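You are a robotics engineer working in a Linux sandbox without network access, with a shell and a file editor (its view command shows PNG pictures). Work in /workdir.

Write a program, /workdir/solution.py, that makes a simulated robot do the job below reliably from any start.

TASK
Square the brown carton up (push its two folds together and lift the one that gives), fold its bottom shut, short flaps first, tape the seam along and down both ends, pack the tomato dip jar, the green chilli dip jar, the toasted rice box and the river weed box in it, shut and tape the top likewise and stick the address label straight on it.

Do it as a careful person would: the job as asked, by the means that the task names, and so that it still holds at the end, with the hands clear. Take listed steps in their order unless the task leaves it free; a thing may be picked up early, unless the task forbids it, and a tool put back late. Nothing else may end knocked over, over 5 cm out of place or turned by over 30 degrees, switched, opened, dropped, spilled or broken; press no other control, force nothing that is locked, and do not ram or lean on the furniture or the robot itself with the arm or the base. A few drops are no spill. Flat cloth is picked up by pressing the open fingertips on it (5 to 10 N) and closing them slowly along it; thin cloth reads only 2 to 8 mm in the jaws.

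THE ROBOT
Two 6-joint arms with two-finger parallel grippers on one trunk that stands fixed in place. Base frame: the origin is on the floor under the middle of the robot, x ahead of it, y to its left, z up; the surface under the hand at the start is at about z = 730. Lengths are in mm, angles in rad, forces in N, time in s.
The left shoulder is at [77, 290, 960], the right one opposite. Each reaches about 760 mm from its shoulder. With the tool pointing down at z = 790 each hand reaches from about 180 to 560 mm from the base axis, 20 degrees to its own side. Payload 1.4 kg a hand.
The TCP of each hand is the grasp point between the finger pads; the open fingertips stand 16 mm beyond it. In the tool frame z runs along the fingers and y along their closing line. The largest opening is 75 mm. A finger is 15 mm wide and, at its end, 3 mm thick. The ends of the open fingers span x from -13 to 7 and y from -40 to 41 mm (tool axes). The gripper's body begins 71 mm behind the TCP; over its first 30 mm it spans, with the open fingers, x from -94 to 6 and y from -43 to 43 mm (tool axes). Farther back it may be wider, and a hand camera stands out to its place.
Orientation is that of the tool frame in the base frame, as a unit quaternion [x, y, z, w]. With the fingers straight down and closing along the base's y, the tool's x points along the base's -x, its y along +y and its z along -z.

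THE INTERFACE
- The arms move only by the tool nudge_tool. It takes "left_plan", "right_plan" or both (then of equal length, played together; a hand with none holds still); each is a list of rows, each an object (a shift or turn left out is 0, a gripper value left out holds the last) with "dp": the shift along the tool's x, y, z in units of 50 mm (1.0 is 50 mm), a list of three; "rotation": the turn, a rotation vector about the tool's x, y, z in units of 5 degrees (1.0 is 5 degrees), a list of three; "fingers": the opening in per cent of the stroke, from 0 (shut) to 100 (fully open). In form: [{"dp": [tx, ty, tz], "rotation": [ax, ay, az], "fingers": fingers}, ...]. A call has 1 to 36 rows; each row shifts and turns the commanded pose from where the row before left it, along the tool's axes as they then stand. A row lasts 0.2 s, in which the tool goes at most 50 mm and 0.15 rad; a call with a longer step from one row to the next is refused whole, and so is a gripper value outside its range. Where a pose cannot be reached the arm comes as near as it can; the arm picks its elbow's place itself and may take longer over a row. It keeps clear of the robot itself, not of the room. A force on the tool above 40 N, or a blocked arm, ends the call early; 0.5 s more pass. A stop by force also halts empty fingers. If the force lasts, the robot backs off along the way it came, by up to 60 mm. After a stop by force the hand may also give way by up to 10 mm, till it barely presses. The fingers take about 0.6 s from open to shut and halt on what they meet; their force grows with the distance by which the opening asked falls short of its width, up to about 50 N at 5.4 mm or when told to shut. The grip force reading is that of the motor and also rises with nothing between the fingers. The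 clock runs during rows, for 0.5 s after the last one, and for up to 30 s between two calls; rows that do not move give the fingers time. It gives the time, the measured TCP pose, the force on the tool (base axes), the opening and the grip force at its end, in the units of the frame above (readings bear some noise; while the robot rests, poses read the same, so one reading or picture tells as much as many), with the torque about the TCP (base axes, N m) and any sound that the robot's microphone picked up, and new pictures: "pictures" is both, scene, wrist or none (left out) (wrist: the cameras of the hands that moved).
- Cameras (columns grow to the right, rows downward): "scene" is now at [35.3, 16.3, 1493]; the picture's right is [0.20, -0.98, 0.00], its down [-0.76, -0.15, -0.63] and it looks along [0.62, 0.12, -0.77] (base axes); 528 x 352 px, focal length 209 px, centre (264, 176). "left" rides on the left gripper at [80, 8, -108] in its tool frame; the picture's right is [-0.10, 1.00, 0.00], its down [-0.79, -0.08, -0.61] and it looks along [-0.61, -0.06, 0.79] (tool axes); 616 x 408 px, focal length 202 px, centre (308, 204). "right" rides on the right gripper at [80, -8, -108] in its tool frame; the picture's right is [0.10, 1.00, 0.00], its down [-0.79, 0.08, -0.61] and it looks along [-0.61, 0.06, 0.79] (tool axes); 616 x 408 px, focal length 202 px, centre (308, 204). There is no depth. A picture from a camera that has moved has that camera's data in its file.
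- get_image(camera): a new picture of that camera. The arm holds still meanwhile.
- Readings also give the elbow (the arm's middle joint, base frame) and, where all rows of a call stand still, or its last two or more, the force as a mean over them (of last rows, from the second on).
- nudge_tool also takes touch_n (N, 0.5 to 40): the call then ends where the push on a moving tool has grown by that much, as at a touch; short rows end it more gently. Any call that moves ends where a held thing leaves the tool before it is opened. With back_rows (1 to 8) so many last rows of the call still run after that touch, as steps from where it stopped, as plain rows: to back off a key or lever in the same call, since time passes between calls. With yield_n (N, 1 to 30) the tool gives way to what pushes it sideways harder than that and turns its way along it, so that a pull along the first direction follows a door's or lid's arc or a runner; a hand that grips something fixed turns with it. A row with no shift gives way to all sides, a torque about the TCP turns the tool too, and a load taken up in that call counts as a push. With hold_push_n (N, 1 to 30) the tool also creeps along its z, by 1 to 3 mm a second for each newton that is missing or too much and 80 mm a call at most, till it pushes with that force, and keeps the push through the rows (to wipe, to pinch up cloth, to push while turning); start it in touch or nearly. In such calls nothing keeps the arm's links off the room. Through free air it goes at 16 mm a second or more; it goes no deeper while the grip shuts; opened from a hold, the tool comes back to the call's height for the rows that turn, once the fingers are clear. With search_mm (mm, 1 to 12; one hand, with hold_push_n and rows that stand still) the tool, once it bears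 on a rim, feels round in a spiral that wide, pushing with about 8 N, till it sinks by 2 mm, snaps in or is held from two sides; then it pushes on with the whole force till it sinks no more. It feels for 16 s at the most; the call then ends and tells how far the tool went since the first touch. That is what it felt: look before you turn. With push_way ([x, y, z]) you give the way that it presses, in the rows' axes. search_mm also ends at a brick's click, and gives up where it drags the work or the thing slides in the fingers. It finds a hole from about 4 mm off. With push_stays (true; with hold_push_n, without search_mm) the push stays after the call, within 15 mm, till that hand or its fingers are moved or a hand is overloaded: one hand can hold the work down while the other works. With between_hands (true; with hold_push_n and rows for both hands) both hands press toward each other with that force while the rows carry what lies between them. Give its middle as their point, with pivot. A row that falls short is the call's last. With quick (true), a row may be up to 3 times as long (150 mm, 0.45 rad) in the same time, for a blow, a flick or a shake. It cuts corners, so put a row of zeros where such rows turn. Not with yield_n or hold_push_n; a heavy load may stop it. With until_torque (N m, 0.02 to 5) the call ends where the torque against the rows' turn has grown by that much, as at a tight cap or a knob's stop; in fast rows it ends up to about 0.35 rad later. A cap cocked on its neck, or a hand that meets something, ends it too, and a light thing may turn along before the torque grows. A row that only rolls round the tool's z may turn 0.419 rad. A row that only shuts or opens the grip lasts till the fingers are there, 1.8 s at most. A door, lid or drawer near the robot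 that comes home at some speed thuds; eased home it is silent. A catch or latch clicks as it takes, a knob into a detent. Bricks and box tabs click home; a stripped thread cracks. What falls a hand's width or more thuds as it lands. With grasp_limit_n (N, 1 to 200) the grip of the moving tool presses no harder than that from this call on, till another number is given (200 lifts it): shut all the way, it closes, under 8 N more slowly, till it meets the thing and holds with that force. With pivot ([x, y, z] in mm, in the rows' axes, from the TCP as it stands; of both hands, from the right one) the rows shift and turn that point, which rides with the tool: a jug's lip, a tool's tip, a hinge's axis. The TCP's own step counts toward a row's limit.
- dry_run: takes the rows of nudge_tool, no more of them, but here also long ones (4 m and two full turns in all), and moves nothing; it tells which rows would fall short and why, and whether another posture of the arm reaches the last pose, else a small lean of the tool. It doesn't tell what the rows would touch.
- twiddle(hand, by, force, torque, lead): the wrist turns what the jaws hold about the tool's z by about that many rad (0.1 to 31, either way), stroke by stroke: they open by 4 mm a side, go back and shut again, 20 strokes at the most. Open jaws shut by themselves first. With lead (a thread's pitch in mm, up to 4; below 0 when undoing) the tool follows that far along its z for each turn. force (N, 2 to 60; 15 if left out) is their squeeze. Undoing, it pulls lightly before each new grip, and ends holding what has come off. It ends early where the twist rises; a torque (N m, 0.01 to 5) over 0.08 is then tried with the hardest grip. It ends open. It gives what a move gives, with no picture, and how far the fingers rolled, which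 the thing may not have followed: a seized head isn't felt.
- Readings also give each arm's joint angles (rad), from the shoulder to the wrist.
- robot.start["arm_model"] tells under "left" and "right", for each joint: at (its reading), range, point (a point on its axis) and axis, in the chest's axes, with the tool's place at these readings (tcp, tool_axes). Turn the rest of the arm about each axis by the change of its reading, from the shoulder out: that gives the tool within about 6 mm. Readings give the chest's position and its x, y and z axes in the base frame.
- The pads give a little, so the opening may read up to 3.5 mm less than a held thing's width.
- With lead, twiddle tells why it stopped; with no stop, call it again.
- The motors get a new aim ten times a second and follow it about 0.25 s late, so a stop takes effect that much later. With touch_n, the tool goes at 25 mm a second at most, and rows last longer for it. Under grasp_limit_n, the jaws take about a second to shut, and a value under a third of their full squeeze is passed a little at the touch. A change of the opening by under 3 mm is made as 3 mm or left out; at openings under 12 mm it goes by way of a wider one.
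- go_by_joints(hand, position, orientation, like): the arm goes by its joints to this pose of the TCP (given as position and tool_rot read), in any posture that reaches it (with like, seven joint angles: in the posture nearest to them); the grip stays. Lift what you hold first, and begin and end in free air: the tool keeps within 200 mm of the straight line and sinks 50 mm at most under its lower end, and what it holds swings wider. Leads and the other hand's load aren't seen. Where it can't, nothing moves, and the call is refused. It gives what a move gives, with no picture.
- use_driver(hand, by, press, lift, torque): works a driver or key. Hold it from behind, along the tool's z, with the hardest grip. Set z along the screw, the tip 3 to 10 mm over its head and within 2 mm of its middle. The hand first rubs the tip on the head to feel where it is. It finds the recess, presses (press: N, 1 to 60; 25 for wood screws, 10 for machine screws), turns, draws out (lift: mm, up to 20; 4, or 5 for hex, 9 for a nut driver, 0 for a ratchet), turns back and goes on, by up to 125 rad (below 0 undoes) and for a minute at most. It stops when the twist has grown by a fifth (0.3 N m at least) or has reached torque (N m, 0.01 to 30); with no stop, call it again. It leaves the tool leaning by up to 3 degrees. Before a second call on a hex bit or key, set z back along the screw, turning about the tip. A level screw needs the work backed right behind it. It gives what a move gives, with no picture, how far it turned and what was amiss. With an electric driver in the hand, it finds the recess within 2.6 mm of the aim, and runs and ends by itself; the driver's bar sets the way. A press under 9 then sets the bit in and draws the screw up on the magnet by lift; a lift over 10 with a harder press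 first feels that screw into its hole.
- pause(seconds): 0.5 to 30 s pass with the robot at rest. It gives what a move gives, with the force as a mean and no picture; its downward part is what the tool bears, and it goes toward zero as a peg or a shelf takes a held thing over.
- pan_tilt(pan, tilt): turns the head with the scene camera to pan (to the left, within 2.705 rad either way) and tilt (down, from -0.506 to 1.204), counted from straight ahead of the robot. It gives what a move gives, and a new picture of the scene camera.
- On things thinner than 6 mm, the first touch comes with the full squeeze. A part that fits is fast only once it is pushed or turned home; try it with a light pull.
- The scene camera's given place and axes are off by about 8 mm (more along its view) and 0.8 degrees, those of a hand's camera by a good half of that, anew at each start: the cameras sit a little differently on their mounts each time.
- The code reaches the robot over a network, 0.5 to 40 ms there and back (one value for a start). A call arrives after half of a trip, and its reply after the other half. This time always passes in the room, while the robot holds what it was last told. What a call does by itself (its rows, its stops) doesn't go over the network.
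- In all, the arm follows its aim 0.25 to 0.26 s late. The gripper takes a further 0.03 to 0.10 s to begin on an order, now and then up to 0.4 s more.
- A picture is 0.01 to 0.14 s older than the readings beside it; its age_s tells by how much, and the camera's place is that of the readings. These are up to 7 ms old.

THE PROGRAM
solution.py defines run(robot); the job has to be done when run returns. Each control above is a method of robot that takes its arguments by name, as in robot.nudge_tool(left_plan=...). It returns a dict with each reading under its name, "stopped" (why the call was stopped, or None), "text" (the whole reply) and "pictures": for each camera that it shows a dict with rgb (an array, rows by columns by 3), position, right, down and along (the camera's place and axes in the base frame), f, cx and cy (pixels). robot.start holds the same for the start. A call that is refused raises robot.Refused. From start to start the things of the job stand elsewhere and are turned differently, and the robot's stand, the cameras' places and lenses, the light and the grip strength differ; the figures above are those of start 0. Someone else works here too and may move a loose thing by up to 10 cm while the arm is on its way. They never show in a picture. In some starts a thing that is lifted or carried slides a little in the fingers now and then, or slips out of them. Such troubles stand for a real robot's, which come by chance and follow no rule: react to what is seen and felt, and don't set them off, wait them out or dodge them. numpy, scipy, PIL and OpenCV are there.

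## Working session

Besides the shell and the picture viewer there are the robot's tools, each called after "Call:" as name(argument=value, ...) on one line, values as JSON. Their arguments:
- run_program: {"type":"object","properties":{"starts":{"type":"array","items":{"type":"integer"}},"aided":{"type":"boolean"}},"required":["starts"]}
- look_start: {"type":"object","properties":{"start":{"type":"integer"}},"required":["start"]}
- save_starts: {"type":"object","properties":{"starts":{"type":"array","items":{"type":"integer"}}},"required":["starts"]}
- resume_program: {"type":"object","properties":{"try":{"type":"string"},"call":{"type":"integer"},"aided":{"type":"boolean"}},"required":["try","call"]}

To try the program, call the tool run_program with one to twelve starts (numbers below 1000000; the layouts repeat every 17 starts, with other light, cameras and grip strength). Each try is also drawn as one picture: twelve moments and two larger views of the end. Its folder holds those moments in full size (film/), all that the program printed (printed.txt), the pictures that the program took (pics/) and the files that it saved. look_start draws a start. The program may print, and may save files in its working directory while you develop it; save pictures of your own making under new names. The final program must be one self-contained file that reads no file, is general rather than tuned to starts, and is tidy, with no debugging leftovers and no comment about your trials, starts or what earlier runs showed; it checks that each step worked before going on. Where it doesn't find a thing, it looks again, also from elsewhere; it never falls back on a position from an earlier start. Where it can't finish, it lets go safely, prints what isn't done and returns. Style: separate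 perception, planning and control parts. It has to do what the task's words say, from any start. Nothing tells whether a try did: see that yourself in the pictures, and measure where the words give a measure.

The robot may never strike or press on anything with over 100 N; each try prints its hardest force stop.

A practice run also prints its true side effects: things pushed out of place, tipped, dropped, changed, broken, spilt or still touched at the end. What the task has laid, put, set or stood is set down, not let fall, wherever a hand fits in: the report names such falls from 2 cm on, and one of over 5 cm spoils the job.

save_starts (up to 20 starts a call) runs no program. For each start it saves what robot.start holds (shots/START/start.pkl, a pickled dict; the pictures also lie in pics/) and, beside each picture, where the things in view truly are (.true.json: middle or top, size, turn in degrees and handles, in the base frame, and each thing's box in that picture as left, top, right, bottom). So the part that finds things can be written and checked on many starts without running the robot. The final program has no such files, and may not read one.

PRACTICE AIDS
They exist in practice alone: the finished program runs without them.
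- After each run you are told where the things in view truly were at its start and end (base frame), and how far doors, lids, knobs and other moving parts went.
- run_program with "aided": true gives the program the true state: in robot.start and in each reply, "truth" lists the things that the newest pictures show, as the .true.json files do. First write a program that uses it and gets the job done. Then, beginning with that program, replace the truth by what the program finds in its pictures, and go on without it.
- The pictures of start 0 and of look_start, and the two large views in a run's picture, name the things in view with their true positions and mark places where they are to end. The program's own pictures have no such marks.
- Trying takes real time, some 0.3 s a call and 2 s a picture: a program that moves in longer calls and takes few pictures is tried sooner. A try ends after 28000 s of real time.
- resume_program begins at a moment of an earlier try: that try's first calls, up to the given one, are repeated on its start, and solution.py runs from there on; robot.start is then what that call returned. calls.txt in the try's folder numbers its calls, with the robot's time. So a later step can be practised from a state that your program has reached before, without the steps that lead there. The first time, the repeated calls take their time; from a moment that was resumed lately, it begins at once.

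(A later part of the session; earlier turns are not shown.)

```bash
cd /workdir && ls && wc -l src/*.py && cat mk.sh
```

```text
__pycache__
chk.py
cnt.sh
crop.py
devh.py
fake.py
forces.py
last.sh
lg.sh
lib.py
lp.sh
lr.sh
maps.py
mk.sh
mkall.sh
mkworlds.py
mont.py
old
pics
runs
shots
solution.py
src
start0
sub.py
summ.py
t.py
t2.py
things.pkl
view.py
worlds.pkl
wp.py
x.py
x_fold.py
   622 src/10_geometry.py
   323 src/20_perception.py
   139 src/25_finding.py
   206 src/30_planning.py
   395 src/35_plans.py
    81 src/36_closing.py
   123 src/37_taping.py
    56 src/38_packing.py
    33 src/39_label.py
   260 src/40_control.py
   131 src/45_eyes.py
   142 src/50_hands.py
   300 src/60_job.py
   127 src/62_closing.py
    95 src/63_taping.py
    40 src/64_packing.py
    71 src/65_label.py
    74 src/70_run.py
  3218 total
cat src/*.py devh.py x.py > solution.py && python fake.py "$@"
```

```bash
cd /workdir && cat src/62_closing.py src/70_run.py
```

```text
    # ---------------------------------------------------------------- folding an end shut

    def fold_flaps(self, end):
        """Fold the short flaps in, then crease the long ones over them.

        The right flap is bent so far that it stays down. The left one is held down till a long flap covers it."""
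        near, far = Carton.long_walls(end)
        self.keep_in_place(end)
        if self.carton.flaps[far, end] < 20 or self.carton.flaps["left", end] < 66:
            self.fold_short_flaps(far, end)
        self.crease_flap(far, end)
        self.crease_flap(near, end)

    def fold_short_flaps(self, far, end):
        plan = self.plan
        self.crease_flap("left", end)
        self.crease_flap("right", end)
        hold = self.take_flap(far, end)
        if self.carton.flaps["right", end] < 72:
            self.leave_flap(self.push_flap("right", end, plan.OVERBENT, (52, 44)))
        fold = self.push_flap("left", end, plan.HELD_DOWN, (-30, -38))
        self.turn_flap(hold, far, end, plan.TUCKED)
        self.leave_flap(fold, 85)
        self.park(self.right)
        self.turn_flap(hold, far, end, plan.TURNED)
        self.let_flap_go(hold, far, end)

    def crease_flap(self, wall, end):
        """Take a flap down by its edge. A push from straight above neither slides the carton nor shears it."""
        key, arm = (wall, end), self.right

        def plan(carton):
            touch = self.plan.crease(*key)
            return touch, lambda carton: {arm: Go(touch.pose(carton.flap(*key), 15 * Z), 0)}

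        def along_arc(angles, weight):
            return [Go(touch.pose(carton.flap(*key, angle)), push=-weight(angle) * Z, at=touch.tip) for angle in angles]

        for least in (44, 34, 34, 34):
            if self.carton.flaps[key] > least:
                return
            carton, touch = self.approach("carton", plan, spread=Carton.LOOSE)
            start, rest = carton.flaps[key], Carton.rest_after(self.plan.CREASED)
            weight = lambda angle: np.interp(angle - start, (0, 30), (1 if start < 10 else 0.35, 1)) * carton.wall(wall)[1] / 26
            self.move(arm, [touch.pose(carton.flap(*key)), *along_arc([start], weight)], speed=50)
            self.move(arm, along_arc(np.linspace(start, self.plan.CREASED, 10)[1:], weight), speed=14)
            back = along_arc(np.linspace(self.plan.CREASED, rest, 5)[1:], lambda angle: (angle - rest) / 14)
            self.move(arm, [*back, touch.pose(carton.flap(*key, rest), 30 * Z)], speed=70)
            self.locate(self.world.put(carton.folded({key: rest})), arm, spread=Carton.LOOSE)
        raise Trouble(f"the {wall} flap could not be creased")

    def push_flap(self, wall, end, target, alongs):
        """Push a creased flap further with the right hand, while the left one holds the carton and bears that push."""
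        key, arm, holder = (wall, end), self.right, self.left

        def plan(carton):
            fold = self.plan.fold(*key, target, alongs)
            return fold, lambda carton: {arm: Go(fold.pose(carton, carton.flaps[key], 15), 0)}

        start, fold = self.approach("carton", plan, spread=Carton.LOOSE)
        angle, held, extra = start.flaps[key], holder.pose.p, 0.0
        self.move(arm, fold.pose(start, angle), speed=60)
        for _ in range(20):
            goal = min(angle + (13 if angle < 100 else 10), target + 5)
            pose, way = fold.pose(self.carton, goal), start.flap(*key, (angle + 2 * goal) / 3).R[:, 2]
            push = way * np.clip(Carton.bending_force(goal, start.flaps[key]) + extra, 0, 12)
            self.bear({arm: Go(pose, push=push),
                       holder: Go(push=-push * (1, 1, 0) - 3.5 * Z, at=holder.goal.local(pose.p) / 2)}, speed=25)
            carton = start.at(start.pose.moved((holder.pose.p - held) * (1, 1, 0)))
            angle = carton.pushed_to(*key, arm.pose)
            self.world.put(carton.folded({key: angle}))
            extra += 0.3 * np.radians(goal - angle) * 60 / arm.lead_of(way, FINGERTIP)
            if angle > target - 1.5:
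                return fold
        raise Trouble(f"the {wall} flap did not go down")

    def leave_flap(self, fold, rest=None):
        """Let a pushed flap come back to where it rests, and lift the fingers off it."""
        key, carton = (fold.wall, fold.end), self.carton
        rest = rest or Carton.rest_after(carton.flaps[key])
        way = [Go(fold.pose(carton, angle), push=0 * Z) for angle in np.linspace(carton.flaps[key], rest, 4)]
        self.move_all({self.right: way + [fold.pose(carton, rest, 40)], self.left: Go(push=-3.5 * Z, at=0 * Z)}, speed=80)
        self.world.put(carton.folded({key: rest}))

    def take_flap(self, wall, end):
        def plan(carton):
            hold = self.plan.flap_turn(wall, end)
            return hold, lambda carton: {self.left: Go(hold.hover(carton.flap(wall, end)), hold.opening)}

        carton, hold = self.approach("carton", plan, spread=Carton.LOOSE)
        self.move(self.left, carton.flap(wall, end) * hold.pose, speed=80)
        self.grip_card(hold)
        return hold

    def turn_flap(self, hold, wall, end, angle, weight=4.5):
        """Turn a gripped flap about its hinge, with some weight on it to keep the carton in place."""
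        carton, now = self.carton, self.carton.gripped_at(wall, end, hold.arm.goal)
        grip = carton.flap(wall, end, now).inverse() * hold.arm.goal
        self.move(hold.arm, [Go(carton.flap(wall, end, step) * grip, push=-weight * Z, at=0 * Z)
                             for step in np.linspace(now, angle, 5)[1:]], speed=40, spin=0.22)
        self.world.put(carton.folded({(wall, end): angle}))

    def let_flap_go(self, hold, wall, end):
        self.turn_flap(hold, wall, end, Carton.rest_after(self.carton.flaps[wall, end]), 0.0)
        self.release(Hold(hold.arm, hold.pose, 24, hold.way_in))

    def shut_flaps(self, stroke):
        """Press both long flaps down with the left hand's open fingers, and keep them down."""
        end = stroke.end

        def plan(carton):
            touch = self.plan.shutting(stroke)
            return touch, lambda carton: {self.left: Go(touch.pose(carton.seam(end), 75 * Z), 75)}

        carton, touch = self.approach("carton", plan, spread=Carton.LOOSE)
        arm, seam, opening = self.left, carton.seam(end), 75
        for _ in range(16):
            height = seam.local(arm.pose(touch.tip))[2]
            if height < 9:
                self.bear({arm: Go(touch.pose(seam), 24, self.plan.holding(0 * Z), touch.tip)}, speed=70)
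                self.world.put(carton.folded({(wall, end): 90 for wall in Carton.HINGE}))
                return touch
            opening = min(opening, np.interp(height, (4, 14, 24, 32, 38), (24, 32, 46, 60, 75)))
            push = arm.push + 0.9 * arm.error(touch.tip)
            self.move(arm, Go(touch.pose(seam, (height - 14) * Z), opening, push * min(1, 10.5 / norm(push)), touch.tip), speed=70)
        raise Trouble("the long flaps did not go down")

    # ---------------------------------------------------------------- the whole

    def steps(self):
        """What is to be done, in its order: the words for it, a method, and what that takes."""
        return [("find the things", self.survey),
                ("square the carton up", self.square_up),
                ("stand it bottom up", self.set_up, "bottom"),
                ("fold its bottom", self.fold_flaps, "bottom"),
                ("tape its bottom", self.tape, "bottom"),
                ("turn it over", self.set_up, "top"),
                *[(f"pack the {good.name}", self.pack, good.name) for good in GOODS],
                ("fold its top", self.fold_flaps, "top"),
                ("tape its top", self.tape, "top"),
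                ("lay the label on it", self.stick_label),
                ("press the label on", self.smooth_label)]

    def persist(self, words, method, *details):
        """Do a step, if need be in several attempts. Tells whether it is done."""
        for self.attempt in range(self.ATTEMPTS):
            try:
                method(*details)
                return True
            except Exception as trouble:
                print(f"Trouble with the step '{words}': {trouble}")
                self.recover()
        return False

    def recover(self):
        """Stop pushing, get both hands free and out of the way, and look at the table anew."""
        for remedy in (self.ease, self.free_hands, self.free_hands, self.look_anew):
            try:
                remedy()
            except Exception as trouble:
                print(f"Trouble in getting clear: {trouble}")

    def ease(self):
        self.move_all({arm: Go(arm.pose, push=0 * Z) for arm in (self.left, self.right)}, speed=80)

    def free_hands(self):
        """Put back what the hands have taken up, but for a label that is still to be laid, and park them."""
        arms = (self.right, self.left)
        for arm in arms:
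            thing = arm.holds and arm.holds[0]
            if thing and (arm.lost_hold or thing.name in self.world.things):
                self.rig.grip(arm, 24)
                arm.holds = arm.held = None
                arm.unload()
                self.world.things.setdefault(thing.name, thing.at(self.origins.get(thing.name)))
        for arm in arms:
            self.move(arm, self.plan.retreat(arm), speed=70)
        for arm in sorted(arms, key=lambda arm: arm.holds is not None):
            if arm.holds and arm.holds[0].name in self.origins:
                self.set_down(arm, self.origins[arm.holds[0].name])
            self.park(arm)

    def look_anew(self):
        if self.place is not None:
            self.eyes.refresh()
            if not self.eyes.find_among(self.carton.variants()):
                self.locate(self.carton, spread=Carton.LOOSE)

    def do(self):
        """Do the job. Returns the words for the steps that are not done."""
        steps = self.steps()
        while steps and self.persist(*steps[0]):
            steps.pop(0)
        ending = [("put the tape gun back", self.return_gun), ("take the hands away", self.free_hands)]
        return [step[0] for step in steps] + [step[0] for step in ending if not self.persist(*step)]


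def run(robot):
    undone = Job(Rig(robot)).do()
    print("Not done: " + "; ".join(undone) + "." if undone else "The carton is packed, taped and labelled.")
```

```bash
cd /workdir && cat src/10_geometry.py | sed -n 230,622p
```

```text
        R = about(2, -yaw) @ pose.R @ self.TOOL.T
        pitch = np.arctan2(-R[..., 2, 0], R[..., 0, 0])
        swing = np.arcsin(np.clip(R[..., 1, 0], -1, 1))
        roll = np.arctan2(-R[..., 1, 2], R[..., 1, 1])
        ahead = norm(wrist[..., :2]) - self.SHOULDER - self.WRIST * np.cos(pitch)
        up = wrist[..., 2] + self.WRIST * np.sin(pitch)
        span, fore = np.hypot(ahead, up), norm(self.FORE)
        bend = np.arccos(np.clip((span ** 2 - self.UPPER ** 2 - fore ** 2) / (2 * self.UPPER * fore), -1, 1))
        shoulder = np.arctan2(ahead, up) - np.arctan2(fore * np.sin(bend), self.UPPER + fore * np.cos(bend))
        elbow = bend + np.arctan2(self.FORE[2], self.FORE[0])
        q = [self.side * yaw, shoulder, elbow, pitch - shoulder - elbow + np.pi / 2,
             np.pi / 2 - self.side * swing, self.side * roll]
        return np.stack(q, -1), self.UPPER + fore - span


class ArmModel:
    """The true arm: the chain with its calibration, its flex and its camera's mount."""
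    STIFFNESS = vec(80, 80, 80, 10.5, 10.5, 10.5)
    FLEX = 0.15 / STIFFNESS
    GIVE = 1 / STIFFNESS + FLEX
    SAG = np.radians([0, 0.3, 0.4, 1.0, 1.0, 0])
    SPREAD = np.concatenate([np.radians([0.6, 0.5, 0.9, 3.5, 2.5, 1.3]), [20] * 3,
                             [3, 3, 6], np.radians([0.5] * 3)])

    def __init__(self, chain, mount):
        self.chain, self.given_mount = chain, mount
        self.calibration = np.zeros(15)

    def sag(self, q):
        tool, points, directions = self.chain.links(q)
        hand, forearm = tool((-40, 0, -110))[..., None, :], points[..., 2:4, :].mean(-2, keepdims=True)
        lever = -cross(directions, hand - points)[..., 2]
        lever[..., :3] -= cross(directions, forearm - points)[..., :3, 2]
        return self.SAG * lever / 300

    def true_joints(self, q_read):
        return q_read + self.calibration[:6] + self.sag(q_read)

    def read_joints(self, q):
        return q - self.calibration[:6] - self.sag(q)

    def links(self, q):
        tool, points, directions = self.chain.links(q)
        shift = self.calibration[6:9]
        return tool.moved(shift), points + shift, directions

    def forward(self, q):
        return self.links(q)[0]

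    def inverse(self, pose):
        """Joint angles for poses, and how far (rad) they stay within the arm's limits."""
        q, spare = self.chain.inverse(pose.moved(-self.calibration[6:9]))
        return q, np.minimum(self.margin(q), spare / 80)

    def margin(self, q):
        offset = self.calibration[:6]
        return np.minimum(q - self.chain.low - np.maximum(offset, 0),
                          self.chain.high + np.minimum(offset, 0) - q).min(-1)

    def torques(self, q, force, at=(0, 0, 0)):
        """Joint torques with which a point of the tool exerts a force."""
        tool, points, directions = self.links(q)
        return cross(directions, tool(at)[..., None, :] - points) @ np.asarray(force, float) / 1000

    def lead(self, q, force, at):
        """How far the joints' command must lead for a point of the tool to exert a force."""
        return self.torques(q, force, at) * self.GIVE

    def strain(self, lead):
        """The wrist's share of the lead that the robot allows before it takes the arm for blocked."""
        return np.abs(lead[..., 3:4]) / 0.18

    def leading(self, pose, force, at):
        """Where the command stands while a point of the tool at a pose exerts a force."""
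        q = self.inverse(pose)[0]
        return self.forward(q + self.lead(q, force, at))

    def stiffness(self, q, at):
        """Force per mm at a point of the tool."""
        levers = self.torques(q, np.eye(3), at)
        return np.linalg.inv(1000 * levers.T @ (levers * self.GIVE[:, None]))

    def mount(self, calibration=None):
        c = self.calibration if calibration is None else calibration
        return self.given_mount * Pose(c[9:12], exp_rot(c[12:15]))

    def camera(self, q_sagged, calibration):
        tool = self.chain.forward(q_sagged + calibration[:6]).moved(calibration[6:9])
        return tool * self.mount(calibration)


class Solid:
    """A box, or an upright cylinder, about the origin of its pose."""
    CORNERS = np.column_stack(grid((-1, 1), (-1, 1), (-1, 1)))

    def __init__(self, pose, size, cylinder=False):
        self.pose, self.half, self.cylinder = pose, vec(*size) / 2, cylinder

    def placed(self, pose):
        return Solid(pose * self.pose, 2 * self.half, self.cylinder)

    def distance(self, points):
        local = np.abs(self.pose.local(points))
        if self.cylinder:
            local[..., 0], local[..., 1] = np.hypot(local[..., 0], local[..., 1]), 0
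        beyond = local - self.half
        return norm(np.maximum(beyond, 0)) + np.minimum(beyond.max(-1), 0)

    def hides(self, eye, points):
        """Whether the solid stands between an eye and each of some points."""
        start = self.pose.local(eye)
        way = self.pose.local(points) - start + 1e-9
        first, second = (-self.half - start) / way, (self.half - start) / way
        entry, leaving = np.minimum(first, second).max(-1), np.maximum(first, second).min(-1)
        return (entry < leaving) & (leaving > 0) & (entry < 0.98)

    def vertices(self):
        if self.cylinder:
            angle, z = grid(range(0, 360, 15), (-1, 1))
            return self.pose(np.column_stack([1.005 * cos(angle), 1.005 * sin(angle), z]) * self.half)
        return self.pose(self.CORNERS * self.half)

    def balls(self, spacing=30):
        """Balls (x, y, z, radius) that stand in for the solid while it is carried."""
        radius = min(self.half.min(), spacing / 2)
        points = np.column_stack(grid(*[np.linspace(radius - h, h - radius, 1 + int(np.ceil(
            2 * (h - radius) / spacing))) for h in self.half]))
        if self.cylinder:
            points[:, :2] *= np.minimum(1, (self.half[0] - radius) / (norm(points[:, :2]) + 1e-6))[:, None]
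        return np.column_stack([self.pose(points), np.full(len(points), radius)])


class Cloud:
    """A set of balls (x, y, z, radius) that serves as a solid."""

    def __init__(self, balls):
        self.balls = balls

    def placed(self, pose):
        return Cloud(np.column_stack([pose(self.balls[:, :3]), self.balls[:, 3]]))

    def distance(self, points):
        centres = self.balls[:, :3]
        squares = (points ** 2).sum(-1)[..., None] + (centres ** 2).sum(-1) - 2 * points @ centres.T
        return (np.sqrt(np.maximum(squares, 0)) - self.balls[:, 3]).min(-1)


def block(xs, ys, zs):
    """The box that spans three ranges."""
    low, high = vec(xs, ys, zs).T
    return Solid(Pose((low + high) / 2), high - low)


def distance(solids, points):
    """The distance of each point from the nearest of some solids."""
    return np.min([solid.distance(points) for solid in solids] + [np.full(np.shape(points)[:-1], 500.0)], 0)


class Thing:
    """A rigid thing: the solids that fill it, and those (marks) that show its paints."""
    PRINT, SQUEEZE, GIRTH = 0.0, 200.0, 45.0
    WEIGHT, BALANCE = 0.0, np.zeros(3)
    SLIP = vec(6, 0.5, 6, *np.radians([0.5, 5, 0.5]))

    def __init__(self, name, shape, paints=(), marks=None, turns=range(0, 180, 15)):
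        self.name, self.shape, self.paints, self.turns = name, shape, paints, turns
        self.marks, self.pose = marks or shape, on_table(0, 0, 0)

    def at(self, pose):
        other = copy.copy(self)
        other.pose = pose
        return other

    def changed(self, change):
        return self.at(twisted(self.pose, change))

    def bodies(self):
        return [self.pose(mark.vertices()) for mark in self.marks]

    def solids(self):
        return [solid.placed(self.pose) for solid in self.shape]

    def balls(self, frame):
        """Balls that stand in for the thing, in the frame of the hand that carries it."""
        return np.vstack([solid.placed(frame.inverse()).balls(24) for solid in self.solids()])

    def gap(self, solids, poses=None):
        """How far the thing is from some solids, or would be at each of some poses."""
        balls = np.vstack([solid.balls(36) for solid in self.shape])
        poses = self.pose if poses is None else poses[:, None]
        return (distance(solids, poses(balls[:, :3])) - balls[:, 3]).min(-1) - 5


class Gripped(Thing):
    """A thing in a hand. It shifts and turns along the tool's axes."""

    def __init__(self, thing, grip, tool):
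        super().__init__(thing.name, thing.shape, thing.paints, thing.marks)
        self.pose, self.tool = tool * grip.inverse(), tool

    def changed(self, change):
        return self.at(self.tool * twisted(Pose(), change) * self.tool.inverse() * self.pose)


class Jar(Thing):
    def __init__(self, name, paint):
        super().__init__(name, [Solid(Pose((0, 0, 33)), (52, 52, 66), True)], [paint],
                         [Solid(Pose((0, 0, 58.5)), (43.5, 43.5, 15), True)], turns=[0])


class Packet(Thing):
    """A small box. A white print, so many mm long, parts its paint."""
    PRINT, SQUEEZE, GIRTH = 50.0, 12.0, 42.0

    def __init__(self, name, paint, size):
        middle = Pose((0, 0, size[2] / 2))
        super().__init__(name, [Solid(middle, size)], [paint, "white"], [Solid(middle, vec(*size) - (1, 1.5, 1))])


GOODS = [Jar("tomato dip jar", "red"), Jar("green chilli dip jar", "green"),
         Packet("toasted rice box", "yellow", (45, 75, 40)), Packet("river weed box", "teal", (45, 85, 35))]


class Label(Thing):
    """The address label. Its y runs along it, away from the end that overhangs the feeder."""
    WIDTH, LENGTH, FEEDER_TOP = 76.0, 114.0, 75.0
    GIRTH, GRIPPED, DROOP = 0.0, vec(0, -41, 0), 15.0
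    SLIP = vec(6, 2, 6, *np.radians([6, 5, 2]))

    def __init__(self):
        super().__init__("address label", [Solid(Pose(), (self.WIDTH + 1, self.LENGTH + 1, 0.2))], ["white"])
        self.pose = on_table(0, 0, 0, self.FEEDER_TOP)

    def drooping(self, tool):
        """The label as it hangs from the fingers of a tool that has pulled it off the feeder."""
        tilt = np.degrees(np.arcsin(-tool.R[2, 2])) + self.DROOP
        return self.at(Pose(tool(FINGERTIP), rz(heading(self.pose.R[:, 0])) @ rx(-tilt)) * Pose(-self.GRIPPED))

    def feeder(self):
        return Thing("label feeder", [block((-60, 60), (-34, 84), (-self.FEEDER_TOP, 0))]).at(self.pose)


class Gun(Thing):
    """The tape gun. Its frame is under its middle as it lies, x toward its head."""
    ROLLER, ROLLER_RADIUS = vec(141, -50, 29), 12.0
    GIRTH, WEIGHT, BALANCE = 22.0, 4.3, vec(30, -5, 25)
    ROLL, HANDLE = vec(38, 10, 29), vec(-86.5, -17, 29)

    def __init__(self):
        shape = [Solid(Pose(self.ROLL), (105, 105, 56), True), Solid(Pose(self.HANDLE), (134, 22, 36)),
                 Solid(Pose(self.ROLLER), (24, 24, 56), True), Solid(Pose((118, -26, 29), rz(-55)), (50, 20, 56)),
                 Solid(Pose((0, -3, 3)), (70, 50, 6))]
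        marks = [Solid(Pose(self.ROLL + (0, 0, 25)), (73, 73, 1), True), Solid(Pose(self.HANDLE), (127.5, 17.5, 29.5))]
        super().__init__("tape gun", shape, ["red"], marks, turns=range(0, 360, 8))


class Carton(Thing):
    """The carton. Its frame lies in the middle of the squared walls: x runs from the
    left wall to the right, y from the bottom to the top, z from front to back."""
    LENGTH, WIDTH, CARD, FLAP = 210.0, 150.0, 3.5, 75.0
    HINGE = {"front": 48.0, "right": 44.5, "back": 48.0, "left": 44.5}
    ENDS = {"bottom": -1, "top": 1}
    HALF = vec(LENGTH / 2 + CARD, 48 + CARD / 2, WIDTH / 2 + CARD)
    FLAT, WEIGHT, GIRTH = 2.1, 1.0, 3.0
    taped = ()

    def __init__(self, pose=on_table(0, 0, 0, HALF[2] + 2.2), shear=FLAT):
        self.name, self.paints, self.turns = "carton", ["card", "tape"], range(-90, 90, 6)
        self.pose, self.shear = pose, shear
        self.flaps = {(wall, end): 0.0 for wall in self.HINGE for end in self.ENDS}

    def folded(self, flaps=(), shear=None):
        other = copy.copy(self)
        other.flaps, other.shear = {**self.flaps, **dict(flaps)}, self.shear if shear is None else shear
        return other

    def changed(self, change):
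        """After the pose, a change may go on with the shear and the eight flaps."""
        other = super().changed(change)
        if len(change) == 6:
            return other
        return other.folded({key: angle + step for (key, angle), step in zip(self.flaps.items(), change[7:])
                             if key[1] not in self.taped}, self.shear + change[6] * (not self.taped))

    def sealed(self, end):
        other = self.folded({(wall, end): 90 for wall in self.HINGE}, 90)
        other.taped = (*self.taped, end)
        return other

    def corners(self):
        """The four upright creases: front left, front right, back right, back left."""
        a, b = vec(-self.LENGTH / 2, 0, -self.WIDTH / 2), vec(self.LENGTH / 2, 0, -self.WIDTH / 2)
        side = self.WIDTH * vec(cos(self.shear), 0, sin(self.shear))
        return [a, b, b + side, a + side]

    def wall(self, name):
        """A wall's frame in the carton's: x along it, y up it, z inward. Also its length."""
        corners, i = self.corners(), list(self.HINGE).index(name)
        a, b = corners[i], corners[(i + 1) % 4]
        R = ry(-(0, self.shear, 180, self.shear + 180)[i])
        return Pose((a + b) / 2 - R[:, 2] * self.CARD / 2, R), norm(b - a)

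    def hinge(self, name, end, angle=None):
        sign = self.ENDS[end]
        angle = self.flaps[name, end] if angle is None else angle
        return Pose((0, sign * self.HINGE[name], 0), np.diag([sign, sign, 1.0]) @ rx(angle))

    def flap(self, name, end, angle=None):
        """A flap's frame in the room: at its hinge, y out along it, z to its inner face."""
        return self.pose * self.wall(name)[0] * self.hinge(name, end, angle)

    def panels(self):
        """The twelve boards as solids in the carton's frame."""
        panels = {}
        for name, hinge in self.HINGE.items():
            frame, length = self.wall(name)
            panels[name, "wall"] = Solid(frame, (length, 2 * hinge, self.CARD))
            for end in self.ENDS:
                panels[name, end] = Solid(frame * self.hinge(name, end) * Pose((0, self.FLAP / 2, 0)),
                                          (length - 2 * self.CARD, self.FLAP, self.CARD))
        return panels

    LOOSE = np.concatenate([[10, 10, 2], np.radians([1.5, 1.5, 6]), [6], [6] * 8])

    def standing(self, place, end):
        """Its pose on a place with that end up: the bottom while all is open, or the top once the bottom is shut."""
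        height = self.HINGE["front"] + self.FLAP + 0.5 if end == "bottom" else self.HALF[1]
        return place * Pose(height * Z, rx(90 * self.ENDS[end]))

    def seam(self, end):
        """The frame on the middle of the shut upper end: x runs along the seam to the left, z up."""
        return Pose(self.pose((0, self.ENDS[end] * self.HALF[1], 0)), axes(Z, -self.pose.R[:, 0]))

    def floor(self):
        """The frame on the middle of the upright carton's floor: x runs along it to the right, z up."""
        return on_table(*self.pose.p[:2], heading(self.pose.R[:, 0]), 2 * self.CARD)

    def contains(self, good):
        return bool((np.abs(self.floor().local(good.pose.p)[:2]) < self.HALF[::2] - 10).all())

    def relaxed(self):
        """The carton after the flaps that no tape holds have sprung back."""
        return self.folded({(wall, end): min(angle, 85 if wall in ("left", "right") else 48)
                            for (wall, end), angle in self.flaps.items() if end not in self.taped})

    def variants(self):
        """The states in which trouble may have left the carton, the likeliest first."""
        if max(self.flaps[wall, "top"] for wall in self.HINGE) > 30:
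            return [self.relaxed(), self]
        place = on_table(*self.pose.p[:2], heading(self.pose.R[:, 0]))
        ends = [self.HALF[1] if self.flaps["front", end] > 45 else 123.5 for end in self.ENDS]
        rolled = [self.relaxed().folded(shear=88).at(place * Pose(height * Z, rx(angle)))
                  for angle, height in ((0, self.HALF[2]), (90, ends[0]), (180, self.HALF[2]), (-90, ends[1]))]
        sheared = [self.folded(shear=shear) for shear in (self.FLAT, 25, 50) if self.pose.R[2, 2] > 0.9 and not self.taped]
        return [self.relaxed(), self, *sheared, *sorted(rolled, key=lambda other: self.pose.gap(other.pose)[1])]

    @staticmethod
    def long_walls(end):
        """The near and the far wall of the carton at the work place, with that end up."""
        return ("front", "back")[::-Carton.ENDS[end]]

    @staticmethod
    def rest_after(angle):
        """The angle that a flap springs back to after it was bent."""
        return 0.6 * np.sign(angle) * max(0, abs(angle) - 10)

    @staticmethod
    def bending_force(angle, rest):
        """The force near a short flap's edge that bends it from its rest to an angle."""
        return 0.4 + 0.1 * min(angle - rest, 0.4 * angle + 6, 47)

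    def pushed_to(self, name, end, tool):
        """The angle to which the shut fingers at a pose have pushed a flap."""
        _, out, inward = self.flap(name, end, 0).local(tool(FINGER)).T
        reach = np.hypot(out, inward)
        angles = np.degrees(np.arctan2(inward, out) + self.CARD / 2 / reach)
        return wrap(angles[reach <= max(self.FLAP, reach.min() + 1)] - 90).max() + 90

    def gripped_at(self, name, end, tool):
        """The angle of a flap that lies between the pads of a tool."""
        _, out, inward = self.flap(name, end, 0).R.T @ tool.R[:, 1]
        return (np.degrees(np.arctan2(-out, inward)) + 60) % 180 - 60

    def outline(self):
        """Points round the flat carton, in its frame."""
        x, y = grid(np.linspace(-105, 255, 9), np.linspace(-123, 123, 7))
        return np.column_stack([x, y, 0 * x + 6 - self.HALF[2]])[(np.abs(x - 75) > 179) | (np.abs(y) > 122)]

    @property
    def shape(self):
        return list(self.panels().values())

    marks = shape
```

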